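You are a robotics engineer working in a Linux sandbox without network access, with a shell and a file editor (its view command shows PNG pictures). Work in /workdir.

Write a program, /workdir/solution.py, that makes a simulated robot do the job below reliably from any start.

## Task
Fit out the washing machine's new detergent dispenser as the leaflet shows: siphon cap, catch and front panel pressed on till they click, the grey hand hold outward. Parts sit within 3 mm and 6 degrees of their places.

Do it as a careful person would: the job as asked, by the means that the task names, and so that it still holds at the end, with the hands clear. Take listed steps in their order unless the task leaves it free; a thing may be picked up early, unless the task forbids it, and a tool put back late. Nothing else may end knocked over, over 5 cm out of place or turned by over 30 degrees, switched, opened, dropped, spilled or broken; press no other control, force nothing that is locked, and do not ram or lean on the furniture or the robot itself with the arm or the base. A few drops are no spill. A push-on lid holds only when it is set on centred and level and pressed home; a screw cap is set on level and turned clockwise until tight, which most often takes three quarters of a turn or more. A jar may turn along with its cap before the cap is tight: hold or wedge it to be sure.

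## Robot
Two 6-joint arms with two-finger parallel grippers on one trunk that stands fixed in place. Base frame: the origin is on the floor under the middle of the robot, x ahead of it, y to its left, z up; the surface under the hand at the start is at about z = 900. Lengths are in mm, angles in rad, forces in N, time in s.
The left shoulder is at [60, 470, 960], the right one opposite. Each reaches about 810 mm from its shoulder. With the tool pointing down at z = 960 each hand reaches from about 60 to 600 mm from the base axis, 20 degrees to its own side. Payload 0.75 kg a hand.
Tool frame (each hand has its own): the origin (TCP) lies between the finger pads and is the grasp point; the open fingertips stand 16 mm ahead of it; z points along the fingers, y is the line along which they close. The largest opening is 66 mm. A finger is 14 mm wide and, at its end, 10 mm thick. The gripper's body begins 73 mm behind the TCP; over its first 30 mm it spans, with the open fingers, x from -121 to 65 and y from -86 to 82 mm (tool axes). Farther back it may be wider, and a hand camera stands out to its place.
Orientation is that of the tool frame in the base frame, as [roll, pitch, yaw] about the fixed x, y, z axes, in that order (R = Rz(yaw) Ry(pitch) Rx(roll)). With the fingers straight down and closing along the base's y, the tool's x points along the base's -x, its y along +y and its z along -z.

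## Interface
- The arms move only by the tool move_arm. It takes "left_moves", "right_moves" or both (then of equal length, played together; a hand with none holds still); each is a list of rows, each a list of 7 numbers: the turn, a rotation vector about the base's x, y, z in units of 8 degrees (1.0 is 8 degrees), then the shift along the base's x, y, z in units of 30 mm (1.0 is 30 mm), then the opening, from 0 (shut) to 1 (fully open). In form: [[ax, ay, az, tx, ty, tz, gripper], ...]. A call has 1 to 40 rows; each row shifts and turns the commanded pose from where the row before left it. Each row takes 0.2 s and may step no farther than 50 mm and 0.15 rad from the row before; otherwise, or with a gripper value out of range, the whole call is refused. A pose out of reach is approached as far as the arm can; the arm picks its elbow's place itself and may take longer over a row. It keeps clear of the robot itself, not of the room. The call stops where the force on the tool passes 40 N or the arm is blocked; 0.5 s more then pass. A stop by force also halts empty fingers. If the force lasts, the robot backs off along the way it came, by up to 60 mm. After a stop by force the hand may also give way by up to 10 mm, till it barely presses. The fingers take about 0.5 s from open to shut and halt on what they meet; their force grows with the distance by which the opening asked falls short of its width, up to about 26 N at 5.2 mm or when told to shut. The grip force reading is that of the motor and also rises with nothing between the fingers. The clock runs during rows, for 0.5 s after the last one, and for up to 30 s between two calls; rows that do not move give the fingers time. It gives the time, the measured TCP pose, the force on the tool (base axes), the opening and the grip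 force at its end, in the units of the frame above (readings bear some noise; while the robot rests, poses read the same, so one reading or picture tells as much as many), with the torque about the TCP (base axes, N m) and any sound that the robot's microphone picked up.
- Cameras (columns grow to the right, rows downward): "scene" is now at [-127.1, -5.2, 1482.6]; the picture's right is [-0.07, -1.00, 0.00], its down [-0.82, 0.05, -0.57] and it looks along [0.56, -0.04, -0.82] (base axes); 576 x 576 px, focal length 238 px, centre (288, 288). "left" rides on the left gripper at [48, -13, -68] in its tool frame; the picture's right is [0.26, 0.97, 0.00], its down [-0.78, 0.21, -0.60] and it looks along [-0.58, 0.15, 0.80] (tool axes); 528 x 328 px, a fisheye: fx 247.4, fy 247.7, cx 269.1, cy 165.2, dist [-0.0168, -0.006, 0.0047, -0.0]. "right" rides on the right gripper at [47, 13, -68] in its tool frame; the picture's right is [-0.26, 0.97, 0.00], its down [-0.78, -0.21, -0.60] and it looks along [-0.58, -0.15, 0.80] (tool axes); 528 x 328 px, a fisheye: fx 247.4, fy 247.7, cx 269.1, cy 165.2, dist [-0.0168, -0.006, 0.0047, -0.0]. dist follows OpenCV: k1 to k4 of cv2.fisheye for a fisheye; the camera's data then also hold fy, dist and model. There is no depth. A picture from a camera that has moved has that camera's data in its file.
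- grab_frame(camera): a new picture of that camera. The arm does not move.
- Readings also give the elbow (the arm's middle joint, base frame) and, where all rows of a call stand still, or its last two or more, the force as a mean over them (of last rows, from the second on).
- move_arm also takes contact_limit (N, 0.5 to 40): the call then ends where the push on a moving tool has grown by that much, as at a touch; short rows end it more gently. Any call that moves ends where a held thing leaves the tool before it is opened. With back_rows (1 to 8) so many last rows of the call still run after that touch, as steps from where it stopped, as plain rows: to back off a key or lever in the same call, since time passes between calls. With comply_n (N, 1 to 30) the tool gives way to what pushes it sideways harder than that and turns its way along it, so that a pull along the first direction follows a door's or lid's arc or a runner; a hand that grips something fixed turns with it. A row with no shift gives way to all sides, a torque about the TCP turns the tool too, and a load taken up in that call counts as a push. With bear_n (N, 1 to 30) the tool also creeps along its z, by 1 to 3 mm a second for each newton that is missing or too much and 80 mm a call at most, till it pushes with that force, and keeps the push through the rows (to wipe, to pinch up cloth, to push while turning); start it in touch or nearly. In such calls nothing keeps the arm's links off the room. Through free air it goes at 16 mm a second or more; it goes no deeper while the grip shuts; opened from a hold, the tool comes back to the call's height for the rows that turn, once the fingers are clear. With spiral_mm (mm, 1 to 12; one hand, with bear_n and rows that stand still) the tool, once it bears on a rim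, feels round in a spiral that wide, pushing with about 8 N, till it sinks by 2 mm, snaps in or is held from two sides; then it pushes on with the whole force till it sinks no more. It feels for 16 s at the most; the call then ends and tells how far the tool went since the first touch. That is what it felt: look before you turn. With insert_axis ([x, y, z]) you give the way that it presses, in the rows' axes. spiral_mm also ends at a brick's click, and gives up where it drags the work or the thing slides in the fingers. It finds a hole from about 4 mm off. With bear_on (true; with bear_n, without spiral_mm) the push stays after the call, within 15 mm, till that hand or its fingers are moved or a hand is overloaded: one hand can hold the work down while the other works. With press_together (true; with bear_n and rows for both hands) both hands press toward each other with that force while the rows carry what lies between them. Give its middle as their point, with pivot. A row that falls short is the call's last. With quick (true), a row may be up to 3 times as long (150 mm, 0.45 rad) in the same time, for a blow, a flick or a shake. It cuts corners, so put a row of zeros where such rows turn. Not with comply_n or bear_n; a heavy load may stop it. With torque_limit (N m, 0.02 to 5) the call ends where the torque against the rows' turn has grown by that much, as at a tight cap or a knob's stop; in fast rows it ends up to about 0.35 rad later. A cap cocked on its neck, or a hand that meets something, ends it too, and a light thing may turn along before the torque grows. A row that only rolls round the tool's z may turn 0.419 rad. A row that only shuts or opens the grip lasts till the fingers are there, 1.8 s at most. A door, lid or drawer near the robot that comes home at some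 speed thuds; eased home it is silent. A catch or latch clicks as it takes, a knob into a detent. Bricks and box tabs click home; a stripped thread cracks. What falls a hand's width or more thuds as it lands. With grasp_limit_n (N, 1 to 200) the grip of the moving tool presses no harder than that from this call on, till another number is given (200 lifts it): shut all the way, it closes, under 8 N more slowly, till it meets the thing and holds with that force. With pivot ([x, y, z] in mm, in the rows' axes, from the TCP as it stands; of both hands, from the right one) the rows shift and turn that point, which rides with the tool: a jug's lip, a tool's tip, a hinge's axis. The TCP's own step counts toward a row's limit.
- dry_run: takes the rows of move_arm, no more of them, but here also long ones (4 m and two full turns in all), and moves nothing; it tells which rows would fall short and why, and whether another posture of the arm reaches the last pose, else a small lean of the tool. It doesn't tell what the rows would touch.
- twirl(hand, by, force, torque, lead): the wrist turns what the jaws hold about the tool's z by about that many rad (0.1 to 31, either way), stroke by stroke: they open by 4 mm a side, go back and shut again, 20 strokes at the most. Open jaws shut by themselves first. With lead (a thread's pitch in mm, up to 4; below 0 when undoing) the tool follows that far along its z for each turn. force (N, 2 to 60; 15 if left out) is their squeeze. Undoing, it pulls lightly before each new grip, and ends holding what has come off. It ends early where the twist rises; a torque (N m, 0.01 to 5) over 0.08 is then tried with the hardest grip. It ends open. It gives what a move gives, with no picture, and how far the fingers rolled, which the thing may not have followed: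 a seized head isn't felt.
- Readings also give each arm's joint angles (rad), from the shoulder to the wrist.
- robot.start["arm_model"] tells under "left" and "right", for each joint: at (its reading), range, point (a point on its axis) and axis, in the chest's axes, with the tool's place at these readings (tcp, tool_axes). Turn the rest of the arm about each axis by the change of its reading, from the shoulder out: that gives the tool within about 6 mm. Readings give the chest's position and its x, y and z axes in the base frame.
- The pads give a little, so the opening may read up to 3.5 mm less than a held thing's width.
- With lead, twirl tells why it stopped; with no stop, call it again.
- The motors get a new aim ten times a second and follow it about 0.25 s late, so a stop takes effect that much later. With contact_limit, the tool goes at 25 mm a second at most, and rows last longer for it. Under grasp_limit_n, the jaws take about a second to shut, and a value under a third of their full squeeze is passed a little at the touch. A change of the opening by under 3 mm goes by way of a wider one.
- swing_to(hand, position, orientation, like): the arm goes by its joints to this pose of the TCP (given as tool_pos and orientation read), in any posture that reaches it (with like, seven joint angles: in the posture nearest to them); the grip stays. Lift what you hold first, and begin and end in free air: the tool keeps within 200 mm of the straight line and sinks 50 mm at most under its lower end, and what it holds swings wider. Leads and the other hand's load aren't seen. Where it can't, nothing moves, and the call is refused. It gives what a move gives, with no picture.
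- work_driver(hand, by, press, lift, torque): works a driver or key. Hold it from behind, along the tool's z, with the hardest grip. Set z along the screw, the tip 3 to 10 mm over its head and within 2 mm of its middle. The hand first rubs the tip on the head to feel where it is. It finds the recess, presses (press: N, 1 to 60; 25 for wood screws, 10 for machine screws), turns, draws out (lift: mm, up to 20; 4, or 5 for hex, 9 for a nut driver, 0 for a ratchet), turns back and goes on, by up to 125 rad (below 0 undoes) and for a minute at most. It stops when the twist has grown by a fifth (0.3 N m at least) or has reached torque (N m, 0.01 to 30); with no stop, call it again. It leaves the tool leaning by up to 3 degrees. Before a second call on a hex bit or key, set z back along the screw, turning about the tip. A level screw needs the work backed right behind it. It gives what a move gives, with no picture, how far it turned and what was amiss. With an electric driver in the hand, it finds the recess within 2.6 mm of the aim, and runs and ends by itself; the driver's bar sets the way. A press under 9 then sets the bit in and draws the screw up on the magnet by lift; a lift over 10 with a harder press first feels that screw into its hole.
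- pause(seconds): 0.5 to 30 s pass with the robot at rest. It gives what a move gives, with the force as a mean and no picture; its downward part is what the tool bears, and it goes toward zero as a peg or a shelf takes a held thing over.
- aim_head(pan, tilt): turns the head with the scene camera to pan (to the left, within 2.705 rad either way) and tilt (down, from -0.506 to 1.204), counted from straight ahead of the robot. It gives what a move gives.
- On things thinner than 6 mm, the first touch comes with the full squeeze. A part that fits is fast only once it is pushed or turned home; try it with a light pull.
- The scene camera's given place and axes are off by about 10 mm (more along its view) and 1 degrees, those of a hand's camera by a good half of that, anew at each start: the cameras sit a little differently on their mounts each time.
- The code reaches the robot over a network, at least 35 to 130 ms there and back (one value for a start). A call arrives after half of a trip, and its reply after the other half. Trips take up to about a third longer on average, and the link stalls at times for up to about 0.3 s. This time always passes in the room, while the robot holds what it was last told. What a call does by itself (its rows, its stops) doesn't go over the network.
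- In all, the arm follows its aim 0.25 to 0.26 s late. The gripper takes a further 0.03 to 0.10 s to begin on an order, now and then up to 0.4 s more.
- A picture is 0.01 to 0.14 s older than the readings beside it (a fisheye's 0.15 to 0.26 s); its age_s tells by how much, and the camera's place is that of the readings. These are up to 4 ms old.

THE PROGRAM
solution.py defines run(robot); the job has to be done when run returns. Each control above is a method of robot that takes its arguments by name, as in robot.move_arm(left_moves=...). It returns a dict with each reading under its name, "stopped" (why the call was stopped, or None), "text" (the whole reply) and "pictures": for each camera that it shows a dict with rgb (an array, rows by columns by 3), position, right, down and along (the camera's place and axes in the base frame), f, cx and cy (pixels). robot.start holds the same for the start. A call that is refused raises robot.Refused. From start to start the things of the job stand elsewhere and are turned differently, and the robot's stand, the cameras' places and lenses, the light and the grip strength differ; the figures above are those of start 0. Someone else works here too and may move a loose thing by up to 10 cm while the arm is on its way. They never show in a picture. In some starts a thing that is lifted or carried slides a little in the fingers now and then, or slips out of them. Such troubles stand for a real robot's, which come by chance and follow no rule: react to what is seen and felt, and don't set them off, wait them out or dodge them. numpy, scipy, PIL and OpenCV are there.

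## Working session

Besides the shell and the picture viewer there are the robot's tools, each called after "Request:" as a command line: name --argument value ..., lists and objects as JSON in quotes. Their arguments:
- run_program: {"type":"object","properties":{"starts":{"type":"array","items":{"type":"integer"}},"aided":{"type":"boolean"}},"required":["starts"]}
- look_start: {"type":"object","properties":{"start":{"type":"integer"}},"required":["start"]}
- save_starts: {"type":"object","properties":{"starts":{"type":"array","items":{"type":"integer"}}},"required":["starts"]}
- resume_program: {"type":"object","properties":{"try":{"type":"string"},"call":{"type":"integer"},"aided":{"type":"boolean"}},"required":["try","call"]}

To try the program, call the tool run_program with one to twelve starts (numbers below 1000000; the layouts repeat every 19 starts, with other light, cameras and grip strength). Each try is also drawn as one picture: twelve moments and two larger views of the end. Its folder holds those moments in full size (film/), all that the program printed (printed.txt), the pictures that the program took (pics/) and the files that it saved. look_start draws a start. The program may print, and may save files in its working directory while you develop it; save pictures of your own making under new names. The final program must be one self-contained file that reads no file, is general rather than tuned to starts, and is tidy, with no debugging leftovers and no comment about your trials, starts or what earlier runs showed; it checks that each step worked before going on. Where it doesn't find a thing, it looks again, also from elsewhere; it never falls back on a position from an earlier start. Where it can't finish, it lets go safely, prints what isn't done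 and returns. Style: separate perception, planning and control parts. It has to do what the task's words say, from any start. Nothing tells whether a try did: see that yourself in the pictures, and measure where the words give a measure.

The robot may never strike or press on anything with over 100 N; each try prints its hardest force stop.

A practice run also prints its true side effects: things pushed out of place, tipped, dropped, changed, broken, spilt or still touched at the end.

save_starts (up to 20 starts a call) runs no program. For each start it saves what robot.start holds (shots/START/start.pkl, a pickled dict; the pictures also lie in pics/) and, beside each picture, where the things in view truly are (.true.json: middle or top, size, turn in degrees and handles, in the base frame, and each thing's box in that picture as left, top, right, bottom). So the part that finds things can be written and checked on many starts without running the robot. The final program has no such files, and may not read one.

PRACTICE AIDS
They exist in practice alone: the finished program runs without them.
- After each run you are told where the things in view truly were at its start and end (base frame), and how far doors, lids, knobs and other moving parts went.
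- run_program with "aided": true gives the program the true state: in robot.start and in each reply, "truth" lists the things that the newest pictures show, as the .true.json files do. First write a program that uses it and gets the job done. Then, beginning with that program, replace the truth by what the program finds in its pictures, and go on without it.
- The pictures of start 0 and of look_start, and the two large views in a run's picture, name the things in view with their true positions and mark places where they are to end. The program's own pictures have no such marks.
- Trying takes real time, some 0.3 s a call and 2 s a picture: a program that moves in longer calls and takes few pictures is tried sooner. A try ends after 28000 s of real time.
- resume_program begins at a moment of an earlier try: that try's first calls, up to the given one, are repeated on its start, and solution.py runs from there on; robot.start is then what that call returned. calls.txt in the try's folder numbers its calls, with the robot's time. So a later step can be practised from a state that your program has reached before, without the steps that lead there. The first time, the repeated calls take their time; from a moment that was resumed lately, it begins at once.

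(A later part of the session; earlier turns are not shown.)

```bash
cd /workdir && cat src/d_pictures.py src/c_things.py
```

```text
# =============================================================================
# Perception: pictures
# =============================================================================
# For each colour, the mix of white-balanced red, green and blue that sets it off.
MIXES = {"blue": (-0.5, 0, 0.5), "green": (-0.45, 0.9, -0.45), "purple": (0, -0.9, 0.9),
         "white": (-1.36, 0, 1.8), "dark": (-0.3, -0.3, -0.3)}
WHITE_TINT = np.array([0.28, -0.03])  # white against the wood: blueness and greenness
GOOD_FIT, SURE_FIT = 0.5, 0.82


def ramp(value, low, high):
    return np.clip((value - low) / (high - low), 0, 1)


class Picture:
    """One picture with its lens. Points are given in the camera's frame."""

    def __init__(self, name, data):
        self.name = name
        axes = np.array([data["right"], data["down"], data["along"]], float).T
        self.read_pose = pose(data["position"], Rotation.from_matrix(axes).as_matrix())
        self.focal = np.array([data["f"], data.get("fy", data["f"])])
        self.centre = np.array([data["cx"], data["cy"]])
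        self.bend = data.get("dist")
        self.rgb = cv2.GaussianBlur(data["rgb"].astype(np.float32), (0, 0), 0.6)
        self.size = np.array(self.rgb.shape[1::-1])
        red, green, blue = np.moveaxis(np.log(self.rgb + 6), -1, 0)
        self.tint = np.stack([blue - red, green - (red + blue) / 2], -1)
        self.shade = self.rgb.mean(-1)
        self.shade /= np.percentile(self.shade, 80)
        self.share, self.layers = {}, {}
        self.explained = np.zeros(self.shade.shape, bool)  # pixels of the job's own things

    def balance(self, wood):
        """Sort the pixels into colours, given the tint of the counter's wood."""
        u, v = np.moveaxis(self.tint - wood, -1, 0).astype(np.float32)
        lit = ramp(self.shade, 0.3, 0.45)
        plain, bluish = lit * (1 - ramp(np.abs(v), 0.08, 0.18)), ramp(np.abs(u), 0.07, 0.15)
        self.share = {"wood": plain * (1 - bluish),
                      "white": plain * bluish * (u > 0) * (1 - ramp(u, 0.5, 0.7)),
                      "blue": ramp(u, 0.5, 0.85) * ramp(v, -0.25, -0.15),
                      "green": ramp(v, 0.15, 0.4) * ramp(u, 0, 0.15),
                      "purple": ramp(-v, 0.12, 0.25) * ramp(u, 0.2, 0.35),
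                      "cloth": ramp(-v, 0.12, 0.25) * (1 - ramp(u, 0.2, 0.35)),
                      "dark": 1 - lit}
        u, v = wood + WHITE_TINT
        around = cv2.GaussianBlur(self.rgb.mean(-1), (0, 0), 8) + 0.3 * np.percentile(self.rgb, 80)
        balanced = self.rgb * np.exp([u / 2, -v, -u / 2]) * 1.3 / around[..., None]
        self.layers = {colour: np.dstack([balanced @ mix, self.shade]).astype(np.float32)
                       for colour, mix in MIXES.items()}

    def project(self, points):
        if self.bend is None:
            return points[..., :2] / np.maximum(points[..., 2:], 1) * self.focal + self.centre
        radius = length(points[..., :2]) + 1e-9
        angle = np.arctan2(radius, points[..., 2])
        angle = np.where(angle < 1.07, angle * np.polyval([*self.bend[::-1], 1], angle ** 2), 9)
        return points[..., :2] * (angle / radius)[..., None] * self.focal + self.centre

    def shows(self, pixels, border=3):
        return ((pixels >= border) & (pixels < self.size - 1 - border)).all(-1)

    def read(self, layer, pixels):
        """A layer's values at the nearest pixels."""
        column, row = np.moveaxis(np.clip(pixels + 0.5, 0, self.size - 1).astype(int), -1, 0)
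        return layer[row, column]

    def cover(self, points, grow=0):
        """The pixels inside the hull of some points."""
        mask = np.zeros(self.shade.shape, np.uint8)
        pixels = self.project(points)
        pixels = pixels[self.shows(pixels, -300)]
        if len(pixels) > 2:
            cv2.fillConvexPoly(mask, cv2.convexHull(np.rint(pixels).astype(np.int32)), 1)
        return cv2.dilate(mask, np.ones((2 * grow + 1, 2 * grow + 1))) > 0

    def filling(self, points, colour, ignored):
        """How well a colour fills the hull of some points, with bare wood all round it."""
        inside, around = self.cover(points), self.cover(points, 5) & ~self.cover(points, 1)
        inside, around = inside & ~ignored, around & ~ignored
        own, wood = self.share[colour], self.share["wood"]
        return own[inside].sum() / (inside.sum() + 1) + (wood - own)[around].sum() / (around.sum() + 1)


def hand_hold_agrees(picture, place, hidden):
    """Up to 1 if the panel, placed so, has its grey hand hold where the picture has it, and
    down to -1 if that is on the other side. hidden tells which points other things hide."""
    eye, vote = inverse(place)[:3, 3], 0.0
    for side in (-1, 1):
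        facing = side * eye[0] > 0.3 * eye[2]
        if side * eye[0] < -0.12 * eye[2]:
            continue
        spots = ((13.5, 55), (9, 20)) if facing else ((13, 57), (0, 68))
        lines = apply(place, [[(side * x, y, z) for y in range(-42, 43, 6)] for x, z in spots])
        pixels = picture.project(lines)
        hold, white = picture.read(picture.shade, pixels)
        telling = (picture.shows(pixels) & ~hidden(lines.reshape(-1, 3)).reshape(2, -1)).all(0)
        wood = picture.read(picture.share["wood"], pixels[0])
        grey = ramp(-hold / (white + 0.01), -0.85, -0.65) * (1 - wood)
        vote -= side * (2 * grey - 1)[telling & (white > 0.3)].sum() / len(telling)
    return np.clip(vote, -1, 1)


class Probe:
    """Where the picture has edges, across each edge of a shape placed before the camera."""

    def __init__(self, picture, edges, colour, place, reach):
        points = apply(place, edges.point)
        pixels = picture.project(points)
        shown = picture.shows(pixels)
        edges, points, pixels = edges[shown], points[shown], pixels[shown]
        self.count = len(edges)
        if not self.count:
            return
        # How each pixel moves when its point moves along the camera's axes.
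        flow = (picture.project(points[:, None] + 0.01 * np.eye(3)) - pixels[:, None]) / 0.01
        along, inward = (np.einsum("ij,ijk->ik", way @ place[:3, :3].T, flow)
                         for way in (edges.tangent, edges.inward))
        along = unit(along)
        across = along[:, ::-1] * (-1, 1)
        across *= np.where((across * inward).sum(1) < 0, -1, 1)[:, None]
        by_shift = np.einsum("ijk,ik->ij", flow, across)
        # The last column lets all outlines swell or shrink a little, as blur makes them.
        self.slopes = np.c_[by_shift, np.cross(points - place[:3, 3], by_shift), np.ones(len(edges))]

        stations = np.arange(-reach - 1, reach + 1.1, 0.5)
        lines = pixels[:, None] + stations[:, None] * across[:, None]
        profile = sum(cv2.remap(picture.layers[colour], np.float32(lines + side * along[:, None]),
                                None, cv2.INTER_LINEAR, borderMode=cv2.BORDER_REPLICATE)
                      for side in (-1.5, 0, 1.5)) / 3
        tinted, shaded = np.moveaxis(profile[:, 2:] - profile[:, :-2], -1, 0)
        outermost, of_top = edges.outermost[:, None], edges.of_top[:, None]
        lit_top = of_top & (colour == "white")
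        inner = np.where(lit_top, np.maximum(shaded, -0.3 * shaded), 0.6 * np.abs(shaded))
        rise = np.where(outermost, np.maximum(tinted, 0) + 0.3 * np.abs(shaded), inner)
        before, here, after = rise[:, :-2], rise[:, 1:-1], rise[:, 2:]
        peak = (here > before) & (here >= after)
        between_stations = 0.25 * (before - after) / np.minimum(before + after - 2 * here, -1e-6)
        self.offsets = np.where(peak, stations[2:-2] + between_stations, 0)
        self.strength = np.where(peak, here ** 2 / (here ** 2 + 0.04 ** 2), 0)
        self.telling = edges.outermost | (edges.of_top & (colour == "white"))

    def likelihood(self, step, width):
        miss = self.offsets - (self.slopes @ step)[:, None]
        return self.strength * np.exp(-0.5 * (miss / width) ** 2)


@dataclass
class Match:
    """How well a shape fits a picture."""
    place: np.ndarray  # in the camera's frame
    covariance: np.ndarray
    quality: float  # about the share of its outlines that lie on edges of the picture
    surprise: float  # squared standard deviations from the guess
    count: int

    @property
    def merit(self):
        return self.quality - 0.002 * self.surprise


def fit_edges(picture, edges, colour, guess, prior, place, widths):
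    """Draw a shape from place onto the picture's edges, looking ever less widely for them."""
    known = np.diag(np.full(7, 0.25 ** -2))
    known[:6, :6] = np.linalg.inv(prior)
    for width in widths:
        probe = Probe(picture, edges, colour, place, np.ceil(2.5 * width))
        if probe.count < 8:
            return Match(place, prior, 0, 0, 0)
        step, strayed = np.zeros(7), np.r_[step_between(guess, place), 0]
        for _ in range(5):
            likelihood = probe.likelihood(step, width)
            total = likelihood.sum(1)
            weight = total / (total + 0.25) * np.where(probe.telling, 1, 0.4) / (2 * width ** 2)
            target = (likelihood * probe.offsets).sum(1) / (total + 1e-9)
            weighted = probe.slopes.T * weight
            information = weighted @ probe.slopes + known
            step = np.linalg.solve(information, weighted @ target - known @ strayed)
        place = nudged(place, step[:6])
    agreement = probe.likelihood(step, 1.0).max(1)[probe.telling]
    strayed = step_between(guess, place)
    return Match(place, np.linalg.inv(information)[:6, :6], agreement.sum() / (len(agreement) + 2),
                 strayed @ known[:6, :6] @ strayed, probe.count)


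def match_shape(picture, edges_at, colour, guess, prior):
    """The best fit near a guess; edges_at gives the edges in sight for a place."""
    def best_from(starts, edges, widths):
        few = edges[::len(edges) // 150 + 1]
        rough = max((fit_edges(picture, few, colour, guess, prior, start, widths)
                     for start in starts), key=lambda match: match.merit)
        edges = edges_at(rough.place)
        return fit_edges(picture, edges, colour, guess, prior, rough.place, (1.5, 1, 0.8)), edges

    edges = edges_at(guess)
    if len(edges) < 8:
        return Match(guess, prior, 0, 0, 0)
    steps = np.random.default_rng(0).multivariate_normal(np.zeros(6), prior, 24)
    starts = np.array([guess] + [nudged(guess, 1.2 * step) for step in steps])
    pixels = picture.project(apply(starts, edges.point[::max(1, len(edges) // 12)]))
    doubt = np.median(length(pixels[1:] - pixels[0]))
    widths = (6, 3.5, 2, 1.2) if doubt > 5 else (3.5, 2, 1.2)
    match, edges = best_from(starts[:int(np.clip(1.5 * doubt, 2, 25))], edges, widths)
    # A fit may catch on the wrong one of some parallel edges, so try it shifted along them.
    while doubt > 4 and match.count and match.quality < SURE_FIT:
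        hops = [shifted(match.place, axis * hop * np.sqrt(axis @ prior[:3, :3] @ axis))
                for axis in match.place[:3, :3].T for hop in (-1.8, -1.1, -0.5, 0.5, 1.1, 1.8)]
        other, edges = best_from(hops, edges, widths[-3:])
        if other.merit < match.merit + 0.02:
            break
        match = other
    return match


def likely_places(picture, from_base, kind, rest, area, ignored, count=3):
    """Places in an area of the counter where a thing, resting so, would cover its colour
    and little more. Pixels that are ignored tell nothing either way."""
    shape, own = kind.shape, picture.share[kind.colour] * ~ignored
    pace = np.clip(shape.radius / 14, 3, 8)
    spots = np.stack(np.meshgrid(*(np.arange(low, high, pace) for low, high in area),
                                 COUNTER + apply(rest, shape.middle)[2]), -1).reshape(-1, 3)
    pixels = picture.project(apply(from_base, spots))
    spots = spots[picture.shows(pixels) & (picture.read(own, pixels) > 0.4)]
    if not len(spots):
        return []

    inside = apply(rest, shape.samples(36, inset=1.5 if kind.colour != "white" else 2.5))
    inside = inside[inside[:, 2] > 3 * kind.rest]
    corners = apply(rest, shape.corners)
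    low, high = corners.min(0), corners.max(0)
    gap = 3 + 1.5 * np.median(length(apply(from_base, spots))) / picture.focal[0]
    ring = np.array([(x, y, z) for z in (0, high[2]) for x, y in itertools.product(
        *(np.linspace(a - gap, b + gap, 5) for a, b in zip(low[:2], high[:2])))
        if not (low[0] - gap < x < high[0] + gap and low[1] - gap < y < high[1] + gap)])
    inner = np.where(ignored, 0.3, own)
    outer = np.where(ignored, -0.1, 0.3 * picture.share["wood"] - own)

    yaws = np.arange(0, np.pi, max(5 * DEG, 1.5 * pace / length(high - low) * 2))
    scores = np.zeros((len(yaws), len(spots)))
    for score, yaw in zip(scores, yaws):
        places = from_base @ on_counter(spots[:, 0], spots[:, 1], yaw)
        pixels = picture.project(apply(places, inside))
        score += np.where(picture.shows(pixels), picture.read(inner, pixels), 0.3).mean(1)
        good = score > 0.45
        around = picture.read(outer, picture.project(apply(places[good], ring)))
        score[good] += around.reshape(-1, 2, len(ring) // 2).max(1).mean(1)
    found = []
    while len(found) < count and scores.max() > 0.5:
        turned, at = np.unravel_index(scores.argmax(), scores.shape)
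        found.append(on_counter(*spots[at, :2], yaws[turned]) @ rest)
        alike = np.abs(wrapped(2 * (yaws - yaws[turned]))) < 50 * DEG
        scores[np.ix_(alike | (len(kind.turns) > 2), length(spots - spots[at]) < 25)] = 0
    return found


# =============================================================================
# Geometry: the things of the job
# =============================================================================
@dataclass(frozen=True, eq=False)
class Kind:
    """What is known of a thing beforehand. Its frame stands on the middle of its foot."""
    name: str
    colour: str
    shape: Shape
    holds: tuple = ()  # places for the pads: x, y, z and the way they close, in degrees from x
    width: float = 0.0  # between the pads
    turns: tuple = (0, 180)  # turns about its z, in degrees, that leave it the same
    seat: tuple = None  # its place in the dispenser's frame
    entry: float = 0.0  # how far over its seat it first meets the dispenser
    clicks: bool = False
    regrip: float = 0.0  # how much higher it may have to be held to be pressed home
    rest: float = 0.0  # how far over the counter it waits

    def __repr__(self):
        return self.name


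def _dispenser_shape():
    boxes = [(-92, 118, -70, 70, 0.8, 4, 0), (-118, -91, -50, 50, 0.8, 6, 0)]
    boxes += [(x, x + 3.2, -70, 70, 1, 46, 0.5) for x in (-92, 114.8)]
    boxes += [(-92, 118, y, y + 3.2, 1, 46, 0.5) for y in (-70, -14, 36.9, 66.8)]
    # Guide ribs for the flap, end ribs and ledges for the cover.
    boxes += [(x, x + 3, y, y + 7, 2, 44.8, 0) for x in (27.8, 35.1) for y in (-68.3, -19.4)]
    boxes += [(x, x + 2.5, y, y + 5, 2, 44.8, 0) for x in (-75.5, 9.2) for y in (-12, 33)]
    boxes += [(-74, 10, y, y + 4.8, 2, 34, 0) for y in (-12, 33.2)]
    # Block and post for the catch, tongue for the panel.
    boxes += [(77, 99, 39, 69, 2, 40, 0), (82, 94, 49.5, 57.5, 30, 51, 1.3),
              (-111, -105, -30, 30, 2, 35.5, 1.1)]
    return Shape(boxes, [(81, 13.4, 5.1, 2, 40.5, 1.7), (81, 13.4, 9.5, 2, 10, 0)], spacing=2.5)


DISPENSER = Kind(
    "dispenser", "white", _dispenser_shape(), turns=(0,), width=3,
    holds=(*((x, -68.5, 38, 90) for x in (-55, -15, 60, 98)), (60, -12.5, 38, 90), (98, -12.5, 38, 90),
           *((x, 68.5, 38, 90) for x in (-55, -5, 45)), (-90.5, -40, 38, 0), (116.5, -40, 38, 0)))
FLAP = Kind(
    "flap", "blue",
    Shape([(-1.6, 1.6, -25.8, 25.8, 0, 40.2, 0.3), (-4.9, 4.9, -13.7, 13.7, 39.7, 60, 1.6)]),
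    holds=((0, 0, 45, 0),), width=10, seat=(33, -40.3, 4), entry=42, rest=6)
CAP = Kind(
    "siphon cap", "blue",
    Shape(cylinders=[(0, 0, 9.6, 0, 52.3, 3)]),
    holds=((0, 0, 38, 0),), width=18.7, turns=tuple(range(0, 360, 30)),
    seat=(81, 13.5, 10), entry=30.5, clicks=True, regrip=4)
COVER = Kind(
    "cover", "purple",
    Shape([(-40.2, 40.2, -23.3, 23.3, 0, 4.3, 0.3), (-15.2, 15.2, -5, 5, 1, 27.7, 1.5)]),
    holds=((0, 0, 15, 90),), width=10, seat=(-32, 13.4, 34), entry=12)
CATCH = Kind(
    "catch", "green",
    Shape([(-10, 10, -8.3, 8.3, 0, 18.3, 0.3), (-17, 17, -8.2, 8.2, 18, 22.4, 1)]),
    holds=((0, 0, 14, 90),), width=17, seat=(88, 53.5, 40), entry=11, clicks=True, regrip=3.5)
PANEL = Kind(
    "front panel", "white",
    Shape([(-9.5, 9.5, -80, 80, 0, 67.7, 0.7), (-16.5, -8, -49, 49, 44, 60, 2.5)], spacing=2.5),
    holds=((-3.5, 0, 45, 0),), width=26, turns=(0,),
    seat=(-108, 0, 6), entry=29.5, clicks=True, regrip=9)
STAND = Kind(
    "flap stand", "white",
    Shape([(-22, 22, -35, 35, 0, 6, 0.5), (2, 5, -29, 29, 1, 22, 0.3), (-5, -2, -29, 29, 1, 22, 0.3)]))
PARTS = (FLAP, CAP, COVER, CATCH, PANEL)  # in the leaflet's order
KINDS = (DISPENSER, PANEL, COVER, CATCH, CAP, FLAP)  # the plainest to see first
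```

```bash
cd /workdir && cat src/e_world.py
```

```text
# =============================================================================
# Perception: what is where
# =============================================================================
JOINT_ERROR = np.diag((np.array([1.2, 1.0, 1.0, 2.0, 1.5, 2.0]) * DEG) ** 2)
PLAY = spread(1.3, 0.45 * DEG)  # what the joints' errors leave unexplained, anew in each posture
VIEW_NOISE = spread(0.25, 0.15 * DEG)
WORK_AREA = ((230, 700), (-900, 420))
HELD_DOUBT = spread((0.7, 0.7, 1.0), 1.2 * DEG)  # at the pads, in the tool's axes
SLID_DOUBT = spread((3, 0.7, 5), np.array([1.2, 10, 1.2]) * DEG)
PIVOT = 8 * DEG
SEATED_DOUBT = spread(2, 3 * DEG)
PUSHED_DOUBT = spread((2.5, 2.5, 0), (0, 0, 1.5 * DEG))
TOUCHED_DOUBT = PUSHED_DOUBT / 8


def found_doubt(kind):
    """The doubt in the place of a thing that was just found or set down on the counter."""
    aside = 5 + kind.shape.radius / 12
    return spread((aside, aside, 0.4), np.array([0.4, 0.4, 8]) * DEG)


def round_about(place, reach):
    """The area of the counter within reach of a place."""
    return tuple((middle - reach, middle + reach) for middle in place[:2, 3])


class Belief:
    """A joint Gaussian over small corrections, in named blocks of six numbers."""

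    def __init__(self, names):
        self.block = {name: np.arange(6 * i, 6 * i + 6) for i, name in enumerate(names)}
        self.mean = np.zeros(6 * len(names))
        self.covariance = np.zeros((len(self.mean), len(self.mean)))

    def __getitem__(self, name):
        return self.mean[self.block[name]]

    def set(self, name, step):
        self.mean[self.block[name]] = step

    def fade(self, name, covariance, keep=0.0):
        """Keep only a share of what is known of a block and add new doubt."""
        block = self.block[name]
        self.mean[block] *= keep
        self.covariance[block] *= keep
        self.covariance[:, block] *= keep
        self.covariance[np.ix_(block, block)] += covariance

    def predict(self, function, names):
        """The pose that a function of these blocks gives, its covariance and its slopes."""
        value, slopes = function(), np.zeros((6, len(self.mean)))
        for index in np.concatenate([self.block[name] for name in names]):
            self.mean[index] += 1e-5
            slopes[:, index] = step_between(value, function()) / 1e-5
            self.mean[index] -= 1e-5
        return value, slopes @ self.covariance @ slopes.T + VIEW_NOISE, slopes

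    def learn(self, guess, prior, slopes, match):
        """Go by a match. After a poor one, which may be wrong, part of the doubt stays."""
        gain = self.covariance @ slopes.T @ np.linalg.inv(prior)
        trust = ramp(match.quality, 0.3, SURE_FIT)
        self.mean += gain @ step_between(guess, match.place)
        self.covariance -= trust * gain @ (prior - match.covariance) @ gain.T


@dataclass
class Thing:
    parent: object  # None for the counter, a hand's name, or the dispenser
    anchor: np.ndarray  # its pose in the parent's frame, before the belief's correction
    seen: int = 0  # close looks that agreed since it was last moved


class World:
    """The true poses of hands, cameras and things, learnt from readings and pictures."""

    def __init__(self, start):
        self.belief = Belief([(what, hand) for what in ("joints", "play", "mount") for hand in HANDS]
                             + ["scene", STAND, *KINDS])
        self.things, self.reading, self.opening, self.mount = {}, {}, {}, {}
        self.lost = dict.fromkeys(KINDS, WORK_AREA)  # what has to be searched for, and where
        self.met = set()  # what has been seen from close by
        self.wood = {camera: [] for camera in (*HANDS, "scene")}
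        self.finger_looks = dict.fromkeys(HANDS, 0)
        self.scene, self.time = None, 0.0
        self.feel(start)
        for hand in HANDS:
            camera = Picture(hand, start["pictures"][hand]).read_pose
            self.mount[hand] = inverse(self.reading[hand]) @ camera
            self.belief.fade(("joints", hand), JOINT_ERROR)
            self.belief.fade(("play", hand), PLAY)
            self.belief.fade(("mount", hand),
                             turned_spread(spread((5, 5, 10), 0.5 * DEG), self.mount[hand]))

    # ---- Poses
    def true_tool(self, hand, reading):
        joints = joints_for(hand, reading)
        return nudged(tool_at(hand, joints + self.belief["joints", hand]), self.belief["play", hand])

    def reading_for(self, hand, tool):
        """What the arm reads when its tool truly has this pose."""
        joints = joints_for(hand, nudged(tool, -self.belief["play", hand]))
        return tool_at(hand, joints - self.belief["joints", hand])

    def tool(self, hand):
        return self.true_tool(hand, self.reading[hand])

    def camera(self, name):
        if name == "scene":
            return nudged(self.scene, self.belief["scene"])
        return self.tool(name) @ nudged(self.mount[name], self.belief["mount", name])

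    def local(self, kind):
        """A thing's pose in its parent's frame."""
        return nudged(self.things[kind].anchor, self.belief[kind])

    def place(self, kind):
        parent = self.things[kind].parent
        if parent is None:
            return self.local(kind)
        return (self.tool(parent) if parent in HANDS else self.place(parent)) @ self.local(kind)

    def _blocks(self, item):
        """The blocks of the belief that the pose of a camera or a thing depends on."""
        if item in HANDS:
            return [("joints", item), ("play", item), ("mount", item)]
        if item in self.things:
            return [item] + self._blocks(self.things[item].parent)
        return [] if item is None else [item]

    # ---- Events
    def feel(self, reply):
        """Take in the readings of a reply."""
        self.time = reply["time_s"]
        for hand in HANDS:
            rotation = Rotation.from_euler("xyz", reply[f"{hand}_orientation"]).as_matrix()
            self._read(hand, pose(reply[f"{hand}_tool_pos"], rotation))
            self.opening[hand] = reply[f"{hand}_opening"]

    def _read(self, hand, reading):
        if hand in self.reading:
            step = step_between(self.reading[hand], reading)
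            keep = np.exp(-(length(step[:3]) + 200 * length(step[3:])) / 120)
            self.belief.fade(("play", hand), (1 - keep ** 2) * PLAY, keep)
            self.belief.fade(("joints", hand), (1 - keep) * 0.002 * JOINT_ERROR, 1.0)
        self.reading[hand] = reading

    def put(self, kind, parent, anchor, doubt):
        """Start afresh with a thing; the doubt is given in the parent's axes."""
        self.things[kind] = Thing(parent, anchor)
        self.belief.fade(kind, doubt)

    def loosen(self, kind, doubt):
        self.belief.fade(kind, doubt, keep=1.0)

    def attach(self, kind, hand, grip):
        """The fingers have shut on a thing: it lies square between the pads."""
        planned = inverse(grip)
        strayed = step_between(planned, inverse(self.tool(hand)) @ self.place(kind))
        self.put(kind, hand, nudged(planned, strayed * (1, 0, 1, 0, 1, 0)), HELD_DOUBT)

    def detach(self, kind, seat=None):
        """A thing was let go, on the counter or at a seat in the dispenser's frame."""
        if seat is None:
            place = self.place(kind)
            self.put(kind, None, on_counter(*place[:2, 3], yaw_of(place)), found_doubt(kind))
        else:
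            self.put(kind, DISPENSER, seat, SEATED_DOUBT)
            self.loosen(DISPENSER, PUSHED_DOUBT)

    def forget(self, kind):
        """A thing is not where it was. It is kept in mind only for what sits in it."""
        self.lost[kind] = round_about(self.place(kind), 220) if kind in self.met else WORK_AREA
        if self.held_by(kind) is None:
            del self.things[kind]

    def held_by(self, holder):
        return next((kind for kind, thing in self.things.items() if thing.parent == holder), None)

    # ---- Looking
    def develop(self, camera, data):
        """Make a picture ready for use."""
        picture = Picture(camera, data)
        if camera != "scene":
            self._read(camera, picture.read_pose @ inverse(self.mount[camera]))
        elif self.scene is None or length(step_between(self.scene, picture.read_pose)[3:]) > 0.01:
            self.scene = picture.read_pose
            self.belief.fade("scene", turned_spread(spread((8, 8, 15), DEG), self.scene))
        picture.balance(self._wood_tint(picture))
        if camera != "scene" and self.finger_looks[camera] < 3 and self.opening[camera] > 60:
            self._see_fingers(picture)
        return picture

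    def _wood_tint(self, picture):
        """The wood is the warmest common tint among all that this camera saw of the counter."""
        spots = on_counter(*np.meshgrid(np.arange(380, 700, 12), np.arange(-800, 400, 12)), 0)
        spots = apply(inverse(self.camera(picture.name)), spots[..., :3, 3].reshape(-1, 3))
        pixels = picture.project(spots)
        pixels = pixels[picture.shows(pixels) & (picture.read(picture.shade, pixels) > 0.5)]
        self.wood[picture.name].append(picture.read(picture.tint, pixels))
        tints = np.concatenate(self.wood[picture.name])
        tints = tints[np.abs(tints[:, 1]) < 0.2]
        if len(tints) < 50:
            return -WHITE_TINT
        return np.median(tints[tints[:, 0] < np.percentile(tints[:, 0], 15) + 0.08], axis=0)

    def _see_fingers(self, picture):
        """Learn how the camera sits on its hand from the outline of the fingers."""
        hand = picture.name
        guess, prior, slopes = self.belief.predict(
            lambda: inverse(nudged(self.mount[hand], self.belief["mount", hand])), [("mount", hand)])
        edges = finger_edges(self.opening[hand])
        match = match_shape(picture, lambda _: edges, "dark", guess, prior)
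        if match.quality > 0.65:
            self.belief.learn(guess, prior, slopes, match)
            self.finger_looks[hand] += 1

    def hidden(self, camera, eye, points, but, tool=None):
        """Which points the hands and all things but one hide from a camera at eye.
        With tool, the camera's own hand is taken to stand there."""
        hidden = np.zeros(len(points), bool)
        for hand in HANDS:
            own = hand == camera
            to_tool = inverse(tool if own and tool is not None else self.tool(hand))
            holds = but in self.things and self.things[but].parent == hand
            hidden |= hand_hides(apply(to_tool, points), apply(to_tool, eye), self.opening[hand],
                                 0.6 if own else 1.0 if holds else 4.0, body=not own)
        for kind in self.things.keys() - {but}:
            ends = apply(inverse(self.place(kind)), np.vstack([eye, points]))
            hidden |= kind.shape.crosses(ends[1:], ends[0] + 0 * points, 0.5)
        return hidden

    def _edges(self, picture, kind, place):
        """The edges that a picture should show of a thing at a place before its camera."""
        camera = self.camera(picture.name)
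        edges = kind.shape.edges_from(inverse(place)[:3, 3])
        points = apply(place, edges.point)
        apart = kind.shape.spacing * picture.focal[0] / length(points)
        stations = np.floor(np.cumsum(np.minimum(apart / 2.5, 1)))
        keep = (np.diff(stations, prepend=-1) > 0) & picture.shows(picture.project(points), -20)
        edges, points = edges[keep], apply(camera, points[keep])
        return edges[~self.hidden(picture.name, camera[:3, 3], points, kind)]

    def _fit(self, picture, kind, guess, prior):
        return match_shape(picture, functools.partial(self._edges, picture, kind), kind.colour,
                           guess, prior)

    def _match(self, picture, kind):
        """Fit a thing near where it is believed to be; also gives what learn needs."""
        blocks = dict.fromkeys(self._blocks(picture.name) + self._blocks(kind))
        guess, prior, slopes = self.belief.predict(
            lambda: inverse(self.camera(picture.name)) @ self.place(kind), blocks)
        return guess, prior, slopes, self._fit(picture, kind, guess, prior)

    def follow_held(self, picture, kind):
        """See how a part lies in the fingers now; False if it isn't there. Each look starts
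        from how it was gripped or last slid, as the same view again tells nothing new."""
        thing = self.things[kind]
        from_tool = inverse(self.camera(picture.name)) @ self.tool(thing.parent)

        def fit(doubt):
            prior = turned_spread(levered_spread(doubt, thing.anchor[:3, 3] - PAD), from_tool)
            return self._fit(picture, kind, from_tool @ thing.anchor, prior)

        match = fit(HELD_DOUBT)
        if match.merit < 0.8 or match.surprise > 5:
            slid, middle = fit(SLID_DOUBT), kind.shape.bounds.mean(0)
            way = length(apply(slid.place, middle) - apply(match.place, middle))
            say('slid?', kind, round(match.merit, 2), round(slid.merit, 2), round(way, 1))  #DEV
            if slid.merit > max(match.merit + 0.03 + 0.006 * way, GOOD_FIT):
                match, thing.anchor = slid, inverse(from_tool) @ slid.place
        self.belief.set(kind, step_between(thing.anchor, inverse(from_tool) @ match.place))
        self.last=match  #DEV
        return match.merit > 0.7 * GOOD_FIT

    def has_pivoted(self, picture, kind):
        """Whether a held part is seen to have turned in the fingers; only then is that believed."""
        thing, before = self.things[kind], self.local(kind)
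        kept = thing.anchor, self.belief[kind]
        seen = self.follow_held(picture, kind)
        say('pivot', kind, seen, round(self.last.merit, 2), step_between(before, self.local(kind)) * K6)  #DEV
        if seen and length(step_between(before, self.local(kind))[3:]) > PIVOT:
            return True
        thing.anchor = kept[0]
        self.belief.set(kind, kept[1])
        return False

    def _hand_hold(self, picture, match):
        camera = self.camera(picture.name)
        return hand_hold_agrees(picture, match.place, lambda points: self.hidden(
            picture.name, camera[:3, 3], apply(camera, points), PANEL))

    def in_sight(self, picture, kind):
        """The share of a thing that a picture should show from close by."""
        camera = self.camera(picture.name)
        points = apply(self.place(kind), kind.shape.point[::len(kind.shape.point) // 40])
        seen = apply(inverse(camera), points)
        shown = picture.shows(picture.project(seen)) & (length(seen) < 250 + 2 * kind.shape.radius)
        return (shown & ~self.hidden(picture.name, camera[:3, 3], points, kind)).mean()

    def track(self, picture, kind):
        """Correct the belief by a thing, if it is about where it is believed to be."""
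        thing = self.things[kind]
        if thing.parent in HANDS and kind is not DISPENSER:
            return self.follow_held(picture, kind)
        *prediction, match = self._match(picture, kind)
        found = match.merit > GOOD_FIT and match.count >= 15 and match.surprise < 28
        if kind is PANEL and thing.parent is None and self._hand_hold(picture, match) < -0.45:
            found = False
        if found:
            self.belief.learn(*prediction, match)
            if picture.name in HANDS:
                thing.seen += 1
                self.met.add(kind)
        return found

    def locate(self, picture, kind):
        """Track a thing, or search round its place if that fails or it was not yet seen closely."""
        thing = self.things[kind]
        if thing.parent is not None:
            return self.track(picture, kind)
        if thing.seen and self.track(picture, kind):
            return True
        return self.find(picture, kind, round_about(self.place(kind), 140))

    def find(self, picture, kind, area):
        """Search an area of the counter for a thing, wherever it was believed to be."""
        from_base = inverse(self.camera(picture.name))
        ignored = picture.share["dark"] > 0.5
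        for other in self.things.keys() - {kind, STAND}:
            if other.colour == kind.colour:
                ignored |= picture.cover(apply(from_base @ self.place(other), other.shape.outline), 2)
        top, best = 0, self._snapshot()
        before = self.place(kind) if kind in self.things else np.zeros((4, 4))
        places = likely_places(picture, from_base, kind, pose(kind.rest * Z), area, ignored)
        for place, flip in itertools.product(places, (0,) if 180 in kind.turns else (0, np.pi)):
            self.put(kind, None, place @ pose(rotation=about(Z, flip)), found_doubt(kind))
            self._stand_under(kind)
            match = self._match(picture, kind)[-1]
            rating = match.merit + picture.filling(
                apply(match.place, kind.shape.outline), kind.colour, ignored)
            if kind is PANEL:
                rating += 0.3 * self._hand_hold(picture, match)
            rating += 0.08 * self.place(kind)[:3, 0] @ before[:3, 0] * (180 not in kind.turns)
            if rating > top and match.merit > (0.2 if picture.name == "scene" else GOOD_FIT):
                top, best = rating, self._snapshot()
        self.things, self.belief.mean, self.belief.covariance = best
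        if top:
            self.lost.pop(kind, None)
            self.track(picture, kind)
            self._stand_under(kind)
        return top > 0

    def adjust_scene(self, picture, rough):
        """Learn how the head's camera sits from things that it showed at rough places, now
        that they have been seen closely. One that seems to have been moved is left out."""
        shifts = {kind: (self.place(kind) - place)[:3, 3] for kind, place in rough.items()
                  if kind in KINDS and kind in self.things and self.things[kind].seen}
        for kind, shift in shifts.items():
            if length(shift - np.median(list(shifts.values()), axis=0)) < 30:
                self.track(picture, kind)

    def _snapshot(self):
        return dict(self.things), self.belief.mean.copy(), self.belief.covariance.copy()

    def _stand_under(self, kind):
        """A flap that is upright on the counter is in its stand."""
        if kind is FLAP:
            place = self.place(FLAP)
            self.put(STAND, None, on_counter(*place[:2, 3], yaw_of(place)), found_doubt(STAND))
```

```bash
cd /workdir && cat src/i_arms.py src/j_skills.py; cat dev/fing.py dev/entry.py
```

```text
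# =============================================================================
# Control: the arms
# =============================================================================
FRICTION = np.array([2.6, 17.5, 6.3, 2.1, 3.1, 3.7]) * 1e-3  # how far each joint trails its command
DEAD_BAND = np.array([1, 4, 2.5, 2, 2, 5]) * 1e-3  # a joint that is off by less is left alone
STIFFNESS = np.array([60, 135, 230, 20, 45, 10]) * 1e3  # N mm for each rad
MOST_SAG = 0.05
BEARS_WEIGHT = np.array([0, 1, 1, 0, 0, 0])  # the shoulder and the elbow
ROW_SHIFT, ROW_TURN, MOST_ROWS = 30.0, 8 * DEG, 40


class Setback(Exception):
    """A step did not go as planned; the job goes on from a fresh look."""


class Arms:
    """Moves the soft arms, commanding each joint ahead by what its friction will hold back."""

    def __init__(self, robot, world):
        self.robot, self.world = robot, world
        self.command = dict(world.reading)
        self.sag = {hand: np.zeros(6) for hand in HANDS}
        self.grip = {hand: min(1.0, world.opening[hand] / FULLY_OPEN) for hand in HANDS}
        self.latched = False  # the last that was heard of a part was its click, not a pop

    def joints(self, hand):
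        return joints_for(hand, self.world.reading[hand])

    def has_lost(self, hand):
        """Whether the fingers have shut further than the thing that they held allows."""
        kind = self.world.held_by(hand)
        return kind is not None and self.grip[hand] == 0 and self.world.opening[hand] < kind.width / 2

    def _call(self, hand, steps):
        rows = [[*map(float, np.r_[step[3:] / ROW_TURN, step[:3] / ROW_SHIFT]), self.grip[hand]]
                for step in steps]
        reply = self.robot.move_arm(**{f"{hand}_moves": rows})
        self.reply = reply  #DEV
        self.world.feel(reply)
        for sound in re.findall(r"snap|click|pop", "".join(re.findall(r"heard:.*", reply["text"]))):
            self.latched = sound != "pop"
        went = not reply["stopped"] and "out of reach" not in reply["text"]
        if went:
            self.command[hand] = functools.reduce(nudged, steps, self.command[hand])
        elif reply["stopped"]:
            self.command[hand] = self.world.reading[hand]
            self.sag[hand] = self.sag[hand] * BEARS_WEIGHT
        else:
            self.command[hand] = tool_at(hand, self.joints(hand) + self.sag[hand])
        if self.has_lost(hand):
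            raise Setback(f"the {self.world.held_by(hand)} has slipped out")
        return went

    def drive(self, hand, aims, pace):
        """Command these joint angles in turn, at so many mm a row; False if it was stopped."""
        start, steps = joints_for(hand, self.command[hand]), []
        for aim in aims:
            tools = tool_at(hand, np.linspace(start, aim, 9))
            longest = np.max([(length(step[:3]) / pace, length(step[3:]) / min(0.13, pace / 150))
                              for step in map(step_between, tools, tools[1:])])
            tools = tool_at(hand, np.linspace(start, aim, 2 + int(8 * longest)))
            steps += map(step_between, tools, tools[1:])
            start = aim
        steps.append(np.zeros(6))
        return all(self._call(hand, steps[first:first + MOST_ROWS])
                   for first in range(0, len(steps), MOST_ROWS))

    def follow(self, hand, way, pace=35.0, free=True):
        """Go through joint angles, given as the arm reads them. In free air, what the arm
        then misses is put down to its sag."""
        start = now = self.joints(hand)
        if room_in(np.array(way)).min() < min(room_in(start), 0) - 0.15:
            raise Setback(f"the {hand} hand can't reach there")
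        sag, aims = self.sag[hand], []
        lead = np.clip(joints_for(hand, self.command[hand]) - now - sag, -FRICTION, FRICTION)
        for joints in way:
            goes = np.abs(joints - now) > DEAD_BAND
            lead = np.where(goes, FRICTION * np.sign(joints - now), lead)
            now = np.where(goes, joints, now)
            aims.append(now + lead + sag)
        if not self.drive(hand, aims, pace):
            raise Setback(f"the {hand} hand was stopped")
        if free:
            missed = (now - self.joints(hand)) * (now != start)
            share = 0.3 + 0.7 * ramp(np.abs(missed), 0.005, 0.015)
            self.sag[hand] = np.clip(sag + share * missed, -MOST_SAG, MOST_SAG)

    def travel(self, hand, way, pace=35.0):
        """Go along a planned way of true joint angles. More sag than the arm can have
        means that the command is not where it was thought to be."""
        self.follow(hand, way[1:] - self.world.belief["joints", hand], pace)
        excess = self.sag[hand] - np.clip(self.sag[hand], -0.6 * MOST_SAG, 0.6 * MOST_SAG)
        self.command[hand] = tool_at(hand, joints_for(hand, self.command[hand]) - excess)
        self.sag[hand] -= excess

    def move(self, hand, tools, pace=15.0, free=True):
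        """Bring the tool truly through these poses, on straight lines."""
        start, way = self.world.tool(hand), []
        for tool in tools:
            way += list(between(start, tool, 2 + int(length(tool[:3, 3] - start[:3, 3]) / 20))[1:])
            start = tool
        self.follow(hand, [joints_for(hand, self.world.reading_for(hand, tool)) for tool in way],
                    pace, free)

    def rise(self, hand, height):
        self.move(hand, [shifted(self.world.tool(hand), height * Z)], pace=8.0)

    def miss(self, hand, goal, point=PAD):
        """How far a point that rides with the tool is from its goal, sideways and in height,
        and by what angle the tool is off."""
        tool = self.world.tool(hand)
        shift = apply(tool, point) - apply(goal, point)
        return length(shift[:2]), abs(shift[2]), length(step_between(goal, tool)[3:])

    def settle(self, hand, goal, sideways, height, point=PAD, tries=8):
        """Move to a pose and correct till the tool rests there; False if it stays well off."""
        for _ in range(tries):
            if np.less(self.miss(hand, goal, point), (sideways, height, DEG)).all():
                return True
            self.move(hand, [goal], pace=10.0)
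        return np.less(self.miss(hand, goal, point), (sideways + 2.5, height + 2, 2 * DEG)).all()

    def nod(self, hand, rise):
        """Raise or lower the tool by the shoulder alone. Friction holds the other joints
        still, so it strays less than in any other move, and it meets things softly."""
        step = nod_step(hand, self.world.tool(hand), rise)
        aim = self.joints(hand) + self.sag[hand] + step + FRICTION * np.sign(step)
        if not self.drive(hand, [aim], pace=6.0):
            raise Setback(f"the {hand} hand was stopped")

    def push(self, hand, force):
        """Command each joint so far beyond where it is that the tool pushes down with this
        force; False if it was stopped."""
        joints = self.joints(hand)
        bend = -force * jacobian(hand, joints)[2] / STIFFNESS
        lead = bend + FRICTION * np.tanh(bend / FRICTION)
        return self.drive(hand, [joints + self.sag[hand] + lead], pace=8.0)

    def open_to(self, hand, opening):
        grip = float(np.clip(opening / FULLY_OPEN, 0, 1))
        if grip != self.grip[hand]:
            self.grip[hand] = grip
            self._call(hand, [np.zeros(6)] * 3)


# =============================================================================
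# Control: looking
# =============================================================================
class Eyes:
    """Takes the pictures, and moves arms and head for them."""

    def __init__(self, robot, world, arms):
        self.robot, self.world, self.arms = robot, world, arms
        self.overview, self.overview_is_new = None, False
        self.counter, self.wary = None, True

    def picture(self, camera):
        return self.world.develop(camera, self.robot.grab_frame(camera=camera)["pictures"][camera])

    def obstacles(self, hand, **options):
        return Obstacles(self.world, self.counter, hand, **options)

    def go(self, hand, joints, pace=35.0):
        """Travel to true joint angles by a clear way."""
        way = find_way(self.obstacles(hand), joints_for(hand, self.world.tool(hand)), joints)
        if way is None:
            raise Setback(f"the {hand} hand found no clear way")
        self.arms.travel(hand, way, pace)

    def park(self, hand):
        goal = parked(hand, self.arms.joints(hand))
        if length(goal - self.arms.joints(hand)) > 0.15:
            self.go(hand, goal)

    def draw_back(self):
        """Draw both arms straight back from where they start, and face the counter."""
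        for hand in HANDS:
            self.world.develop(hand, self.robot.start["pictures"][hand])
        for hand in HANDS:
            joints = self.arms.joints(hand)
            self.arms.follow(hand, [drawn_in(hand, joints), parked(hand, joints)])
        self.world.feel(self.robot.aim_head(pan=0.0, tilt=0.85))

    def look_over(self):
        """Look for what is missing with the head's camera, and map the counter."""
        if self.counter is not None:
            for hand in HANDS:
                self.park(hand)
        world, self.overview, self.overview_is_new = self.world, self.picture("scene"), True
        for kind in KINDS:
            if kind in world.lost:
                world.find(self.overview, kind, world.lost[kind])
        self.map_counter()

    def map_counter(self):
        self.counter = Counter(self.world, self.overview, self.wary)

    def look(self, hand):
        """Take a picture with a hand and update every loose thing that it shows."""
        world, picture = self.world, self.picture(hand)
        for kind in KINDS:
            if kind in world.lost:
                world.find(picture, kind, world.lost[kind])
            elif world.things[kind].parent is None and world.in_sight(picture, kind) > 0.5:
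                world.locate(picture, kind)

    def confirm(self, hand, *kinds):
        """Look closely at things that should be about where they are believed to be."""
        world, picture = self.world, self.picture(hand)
        for kind in kinds:
            if not world.track(picture, kind):
                world.things[kind].seen = 0
                raise Setback(f"the {kind} is not where it was")

    def sees_in_dispenser(self, hand, kind):
        """Whether a part is about in its seat, as seen from here or else from further off."""
        world = self.world
        for rises in (None, (55, 70), (35, 50)):
            if rises:
                hand = self.face(apply(world.place(kind), kind.shape.balls[:, :3]), (170, 220), rises)
            if hand:
                picture, spot = self.picture(hand), world.locate if rises else world.track
                if spot(picture, DISPENSER) and world.track(picture, kind):
                    return True
        return False

    def face(self, points, distances, rises, margin=40):
        """Turn the nearer hand's camera on these points and give that hand, if it can get there."""
        hand = min(HANDS, key=lambda hand: length(points.mean(0) - SHOULDER[hand]))
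        way = find_view(self.world, self.obstacles(hand), points, distances, rises, margin)
        if way is None:
            self.park(OTHER[hand])
            way = find_view(self.world, self.obstacles(hand), points, distances, rises, margin)
        if way is None:
            return None
        self.arms.travel(hand, way)
        return hand

    def view(self, *aim, **options):
        hand = self.face(*aim, **options)
        if hand:
            self.look(hand)

    def survey(self):
        """Look closely at every thing that was not yet seen so where it now stands."""
        world = self.world
        rough = {kind: world.place(kind) for kind, thing in world.things.items()
                 if kind in KINDS and kind not in world.lost and not (thing.seen or thing.parent)}
        for kind in rough:
            for rises in ((55, 65), (40, 75), (30, 45)):
                if not world.things[kind].seen:
                    self.view(apply(world.place(kind), kind.shape.balls[:, :3]), (200, 240, 280), rises)
            if not world.things[kind].seen:
                world.forget(kind)
        if rough and self.overview_is_new:
            world.adjust_scene(self.overview, rough)
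        self.overview_is_new = False
        self.map_counter()

    def sweep(self, y):
        """Look from high up at a strip of the counter."""
        xs = self.counter.edge + np.array([60, 260])
        self.view(np.array([(x, y + aside, COUNTER) for x in xs for aside in (-80, 80)]),
                  (300, 350), (55, 70), margin=70)

    def find_all(self):
        """See to it that the place of every thing is known; False if one can't be found."""
        sweeps = [functools.partial(self.sweep, y) for y in range(250, -800, -200)]
        for search in (self.look_over, self.look_over, *sweeps):
            if self.overview is not None:
                self.survey()
            if not self.world.lost:
                return True
            search()
        return False


exec(open('/workdir/dev/core.py').read())
import time
def pics(n):
    S=pickle.load(open(f'/workdir/shots/{n}/start.pkl','rb')); W=World(S)
    for h in HANDS:
        W.finger_looks[h]=9
        yield h,W,W.develop(h,S['pictures'][h])
for n in sorted(map(int,os.listdir('/workdir/shots'))):
    for h,W,p in pics(n):
        guess,prior,slopes=W.belief.predict(lambda: inverse(nudged(W.mount[h],W.belief['mount',h])),[('mount',h)])
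        e=finger_edges(W.opening[h]); t=time.time()
        m=match_shape(p,lambda _:e,'dark',guess,prior); t1=time.time()-t; t=time.time()
        steps=np.random.default_rng(1).multivariate_normal(np.zeros(6),prior,150)
        ms=sorted((fit_edges(p,e,'dark',guess,prior,nudged(guess,1.5*s),(6,3.5,2,1.2,0.8)) for s in steps),key=lambda m:-m.merit)
        b=ms[0]; hits=sum(length(step_between(b.place,x.place)[:3])<1.5 for x in ms)
        sec=next((x for x in ms if length(step_between(b.place,x.place)[:3])>3),b)
        d=length(step_between(b.place,m.place)[:3])
        print(n,h[0],f'q {m.quality:.2f} s {m.surprise:.0f} | best {b.quality:.2f} s {b.surprise:.0f} hits {hits} second {sec.merit:.2f}',step_between(guess,b.place)*K6,f'diff {d:.1f}','<<<' if d>1.5 else '',f'{t1:.1f} {time.time()-t:.1f}')
import re,glob,pickle,numpy as np,os
from scipy.spatial.transform import Rotation
from scipy.special import ndtr
from scipy.optimize import minimize
np.set_printoptions(suppress=True,precision=2,linewidth=200)
if not os.path.exists('/tmp/entry.pkl'):
    D=[]
    for f in sorted(glob.glob('/workdir/runs/0[2-3]*/log.txt')):
        if '/029' in f or '/030' in f or int(f.split('/')[-2][:3])<20: continue
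        try: L=pickle.load(open(f.replace('.txt','.pkl'),'rb'))
        except Exception: continue
        yaw=None; cur=None
        for l in open(f):
            m=re.match(r'\[(\d+) t=\d+\] MOVE (.*?) (left|right) (fits)? ?\[[^\]]*\] (-?\d+) lean (\d+)',l)
            if m:
                hand=m.group(3)
                if m.group(2)=='dispenser': yaw=np.radians(int(m.group(5)))
                cur=dict(run=f.split('/')[-2],kind=m.group(2),lean=int(m.group(6)),tries=[],goal=int(m.group(5)),yaw=yaw); D.append(cur); continue
            m=re.match(r'\[(\d+) t=\d+\] aligned \[([^\]]*)\]',l)
            if m: al=np.array(m.group(2).split(),float)
            m=re.match(r'\[(\d+) t=\d+\] (JAM|IN) [a-z ]* \[([^\]]*)\]',l)
            if m and yaw is not None:
                v=np.array(m.group(3).split(),float); r=L[int(m.group(1))][2]
                R=Rotation.from_euler('xyz',r[hand+'_orientation']).as_matrix(); y=R[:,1]
                cur['toolyaw']=np.arctan2(y[1],y[0])-yaw; cur['tilt']=np.degrees(np.arcsin(R[2,0]))
                cur['tries'].append((*al,m.group(2)=='IN',*v))
    pickle.dump([d for d in D if d['tries']],open('/tmp/entry.pkl','wb'))
D=pickle.load(open('/tmp/entry.pkl','rb'))
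g=np.linspace(-3.2,3.2,33); GX,GY=np.meshgrid(g,g)
for kind in ('flap','siphon cap','cover','catch','front panel'):
  E=[d for d in D if d['kind']==kind]
  print(kind,len(E),sorted(len(d['tries']) for d in E))
  for frame in ('disp','tool'):
    S=[]
    for d in E:
        T=np.array(d['tries'],float)[:24]; a=d['toolyaw']
        if frame=='tool':
            if kind!='siphon cap': a=np.round(a/(np.pi/2))*np.pi/2
            ey=np.array([np.cos(a),np.sin(a)]); ex=np.array([-ey[1],ey[0]])  # tool x points down-flipped: x = y cross z
            P=np.c_[T[:,:2]@ex,T[:,:2]@ey]
        else: P=T[:,:2]
        S.append((P,T[:,6]>0))
    def nll(p):
        mx,my=p[:2]; sx,sy,wx,wy,s=np.exp(p[2:]); W=np.exp(-(GX**2+GY**2)/2); W/=W.sum(); bx,by=mx+sx*GX,my+sy*GY; tot=0
        for P,ok in S:
            dx,dy=P[:,0,None,None]-bx,P[:,1,None,None]-by
            h=0.002+0.97*(ndtr((wx-dx)/s)-ndtr((-wx-dx)/s))*(ndtr((wy-dy)/s)-ndtr((-wy-dy)/s))
            tot-=np.log((np.where(ok[:,None,None],h,1-h).prod(0)*W).sum())
        return tot+0.5*((p[2:]-np.log([.7,.7,.8,.8,.4]))**2/.8**2).sum()
    r=minimize(nll,np.r_[0,0,np.log([.7,.7,.8,.8,.4])],method='Powell',options=dict(xtol=.02,ftol=1e-3))
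    print('  ',frame,'nll',round(r.fun,1),'mean',r.x[:2],'bias sd',np.exp(r.x[2:4]),'window',np.exp(r.x[4:6]),'noise',np.exp(r.x[6]).round(2))

import cv2
out=[]
for kind in ('flap','siphon cap','cover','catch','front panel'):
    im=np.full((480,480,3),255,np.uint8); c=lambda p:(int(240+p[0]*60),int(240-p[1]*60))
    for k in range(-3,4): cv2.line(im,c((k,-4)),c((k,4)),(200,200,200) if k else (0,0,0)); cv2.line(im,c((-4,k)),c((4,k)),(200,200,200) if k else (0,0,0))
    for d in D:
        if d['kind']!=kind: continue
        T=np.array(d['tries'],float)[:24]; a=d['toolyaw']
        if kind!='siphon cap': a=np.round(a/(np.pi/2))*np.pi/2
        ey=np.array([np.cos(a),np.sin(a)]); ex=np.array([-ey[1],ey[0]])
        for i,t in enumerate(T):
            p=(t[:2]@ex,t[:2]@ey)
            if t[6]: cv2.circle(im,c(p),5,(0,160,0) if i==0 else (255,100,0),-1)
            else: cv2.circle(im,c(p),4 if i==0 else 2,(0,0,255),-1 if i==0 else 1)
    cv2.putText(im,kind,(5,20),0,.6,(0,0,0),2); out.append(im)
out.append(0*out[0]); cv2.imwrite('/workdir/view/a.png',np.vstack([np.hstack(out[:3]),np.hstack(out[3:])]))
```

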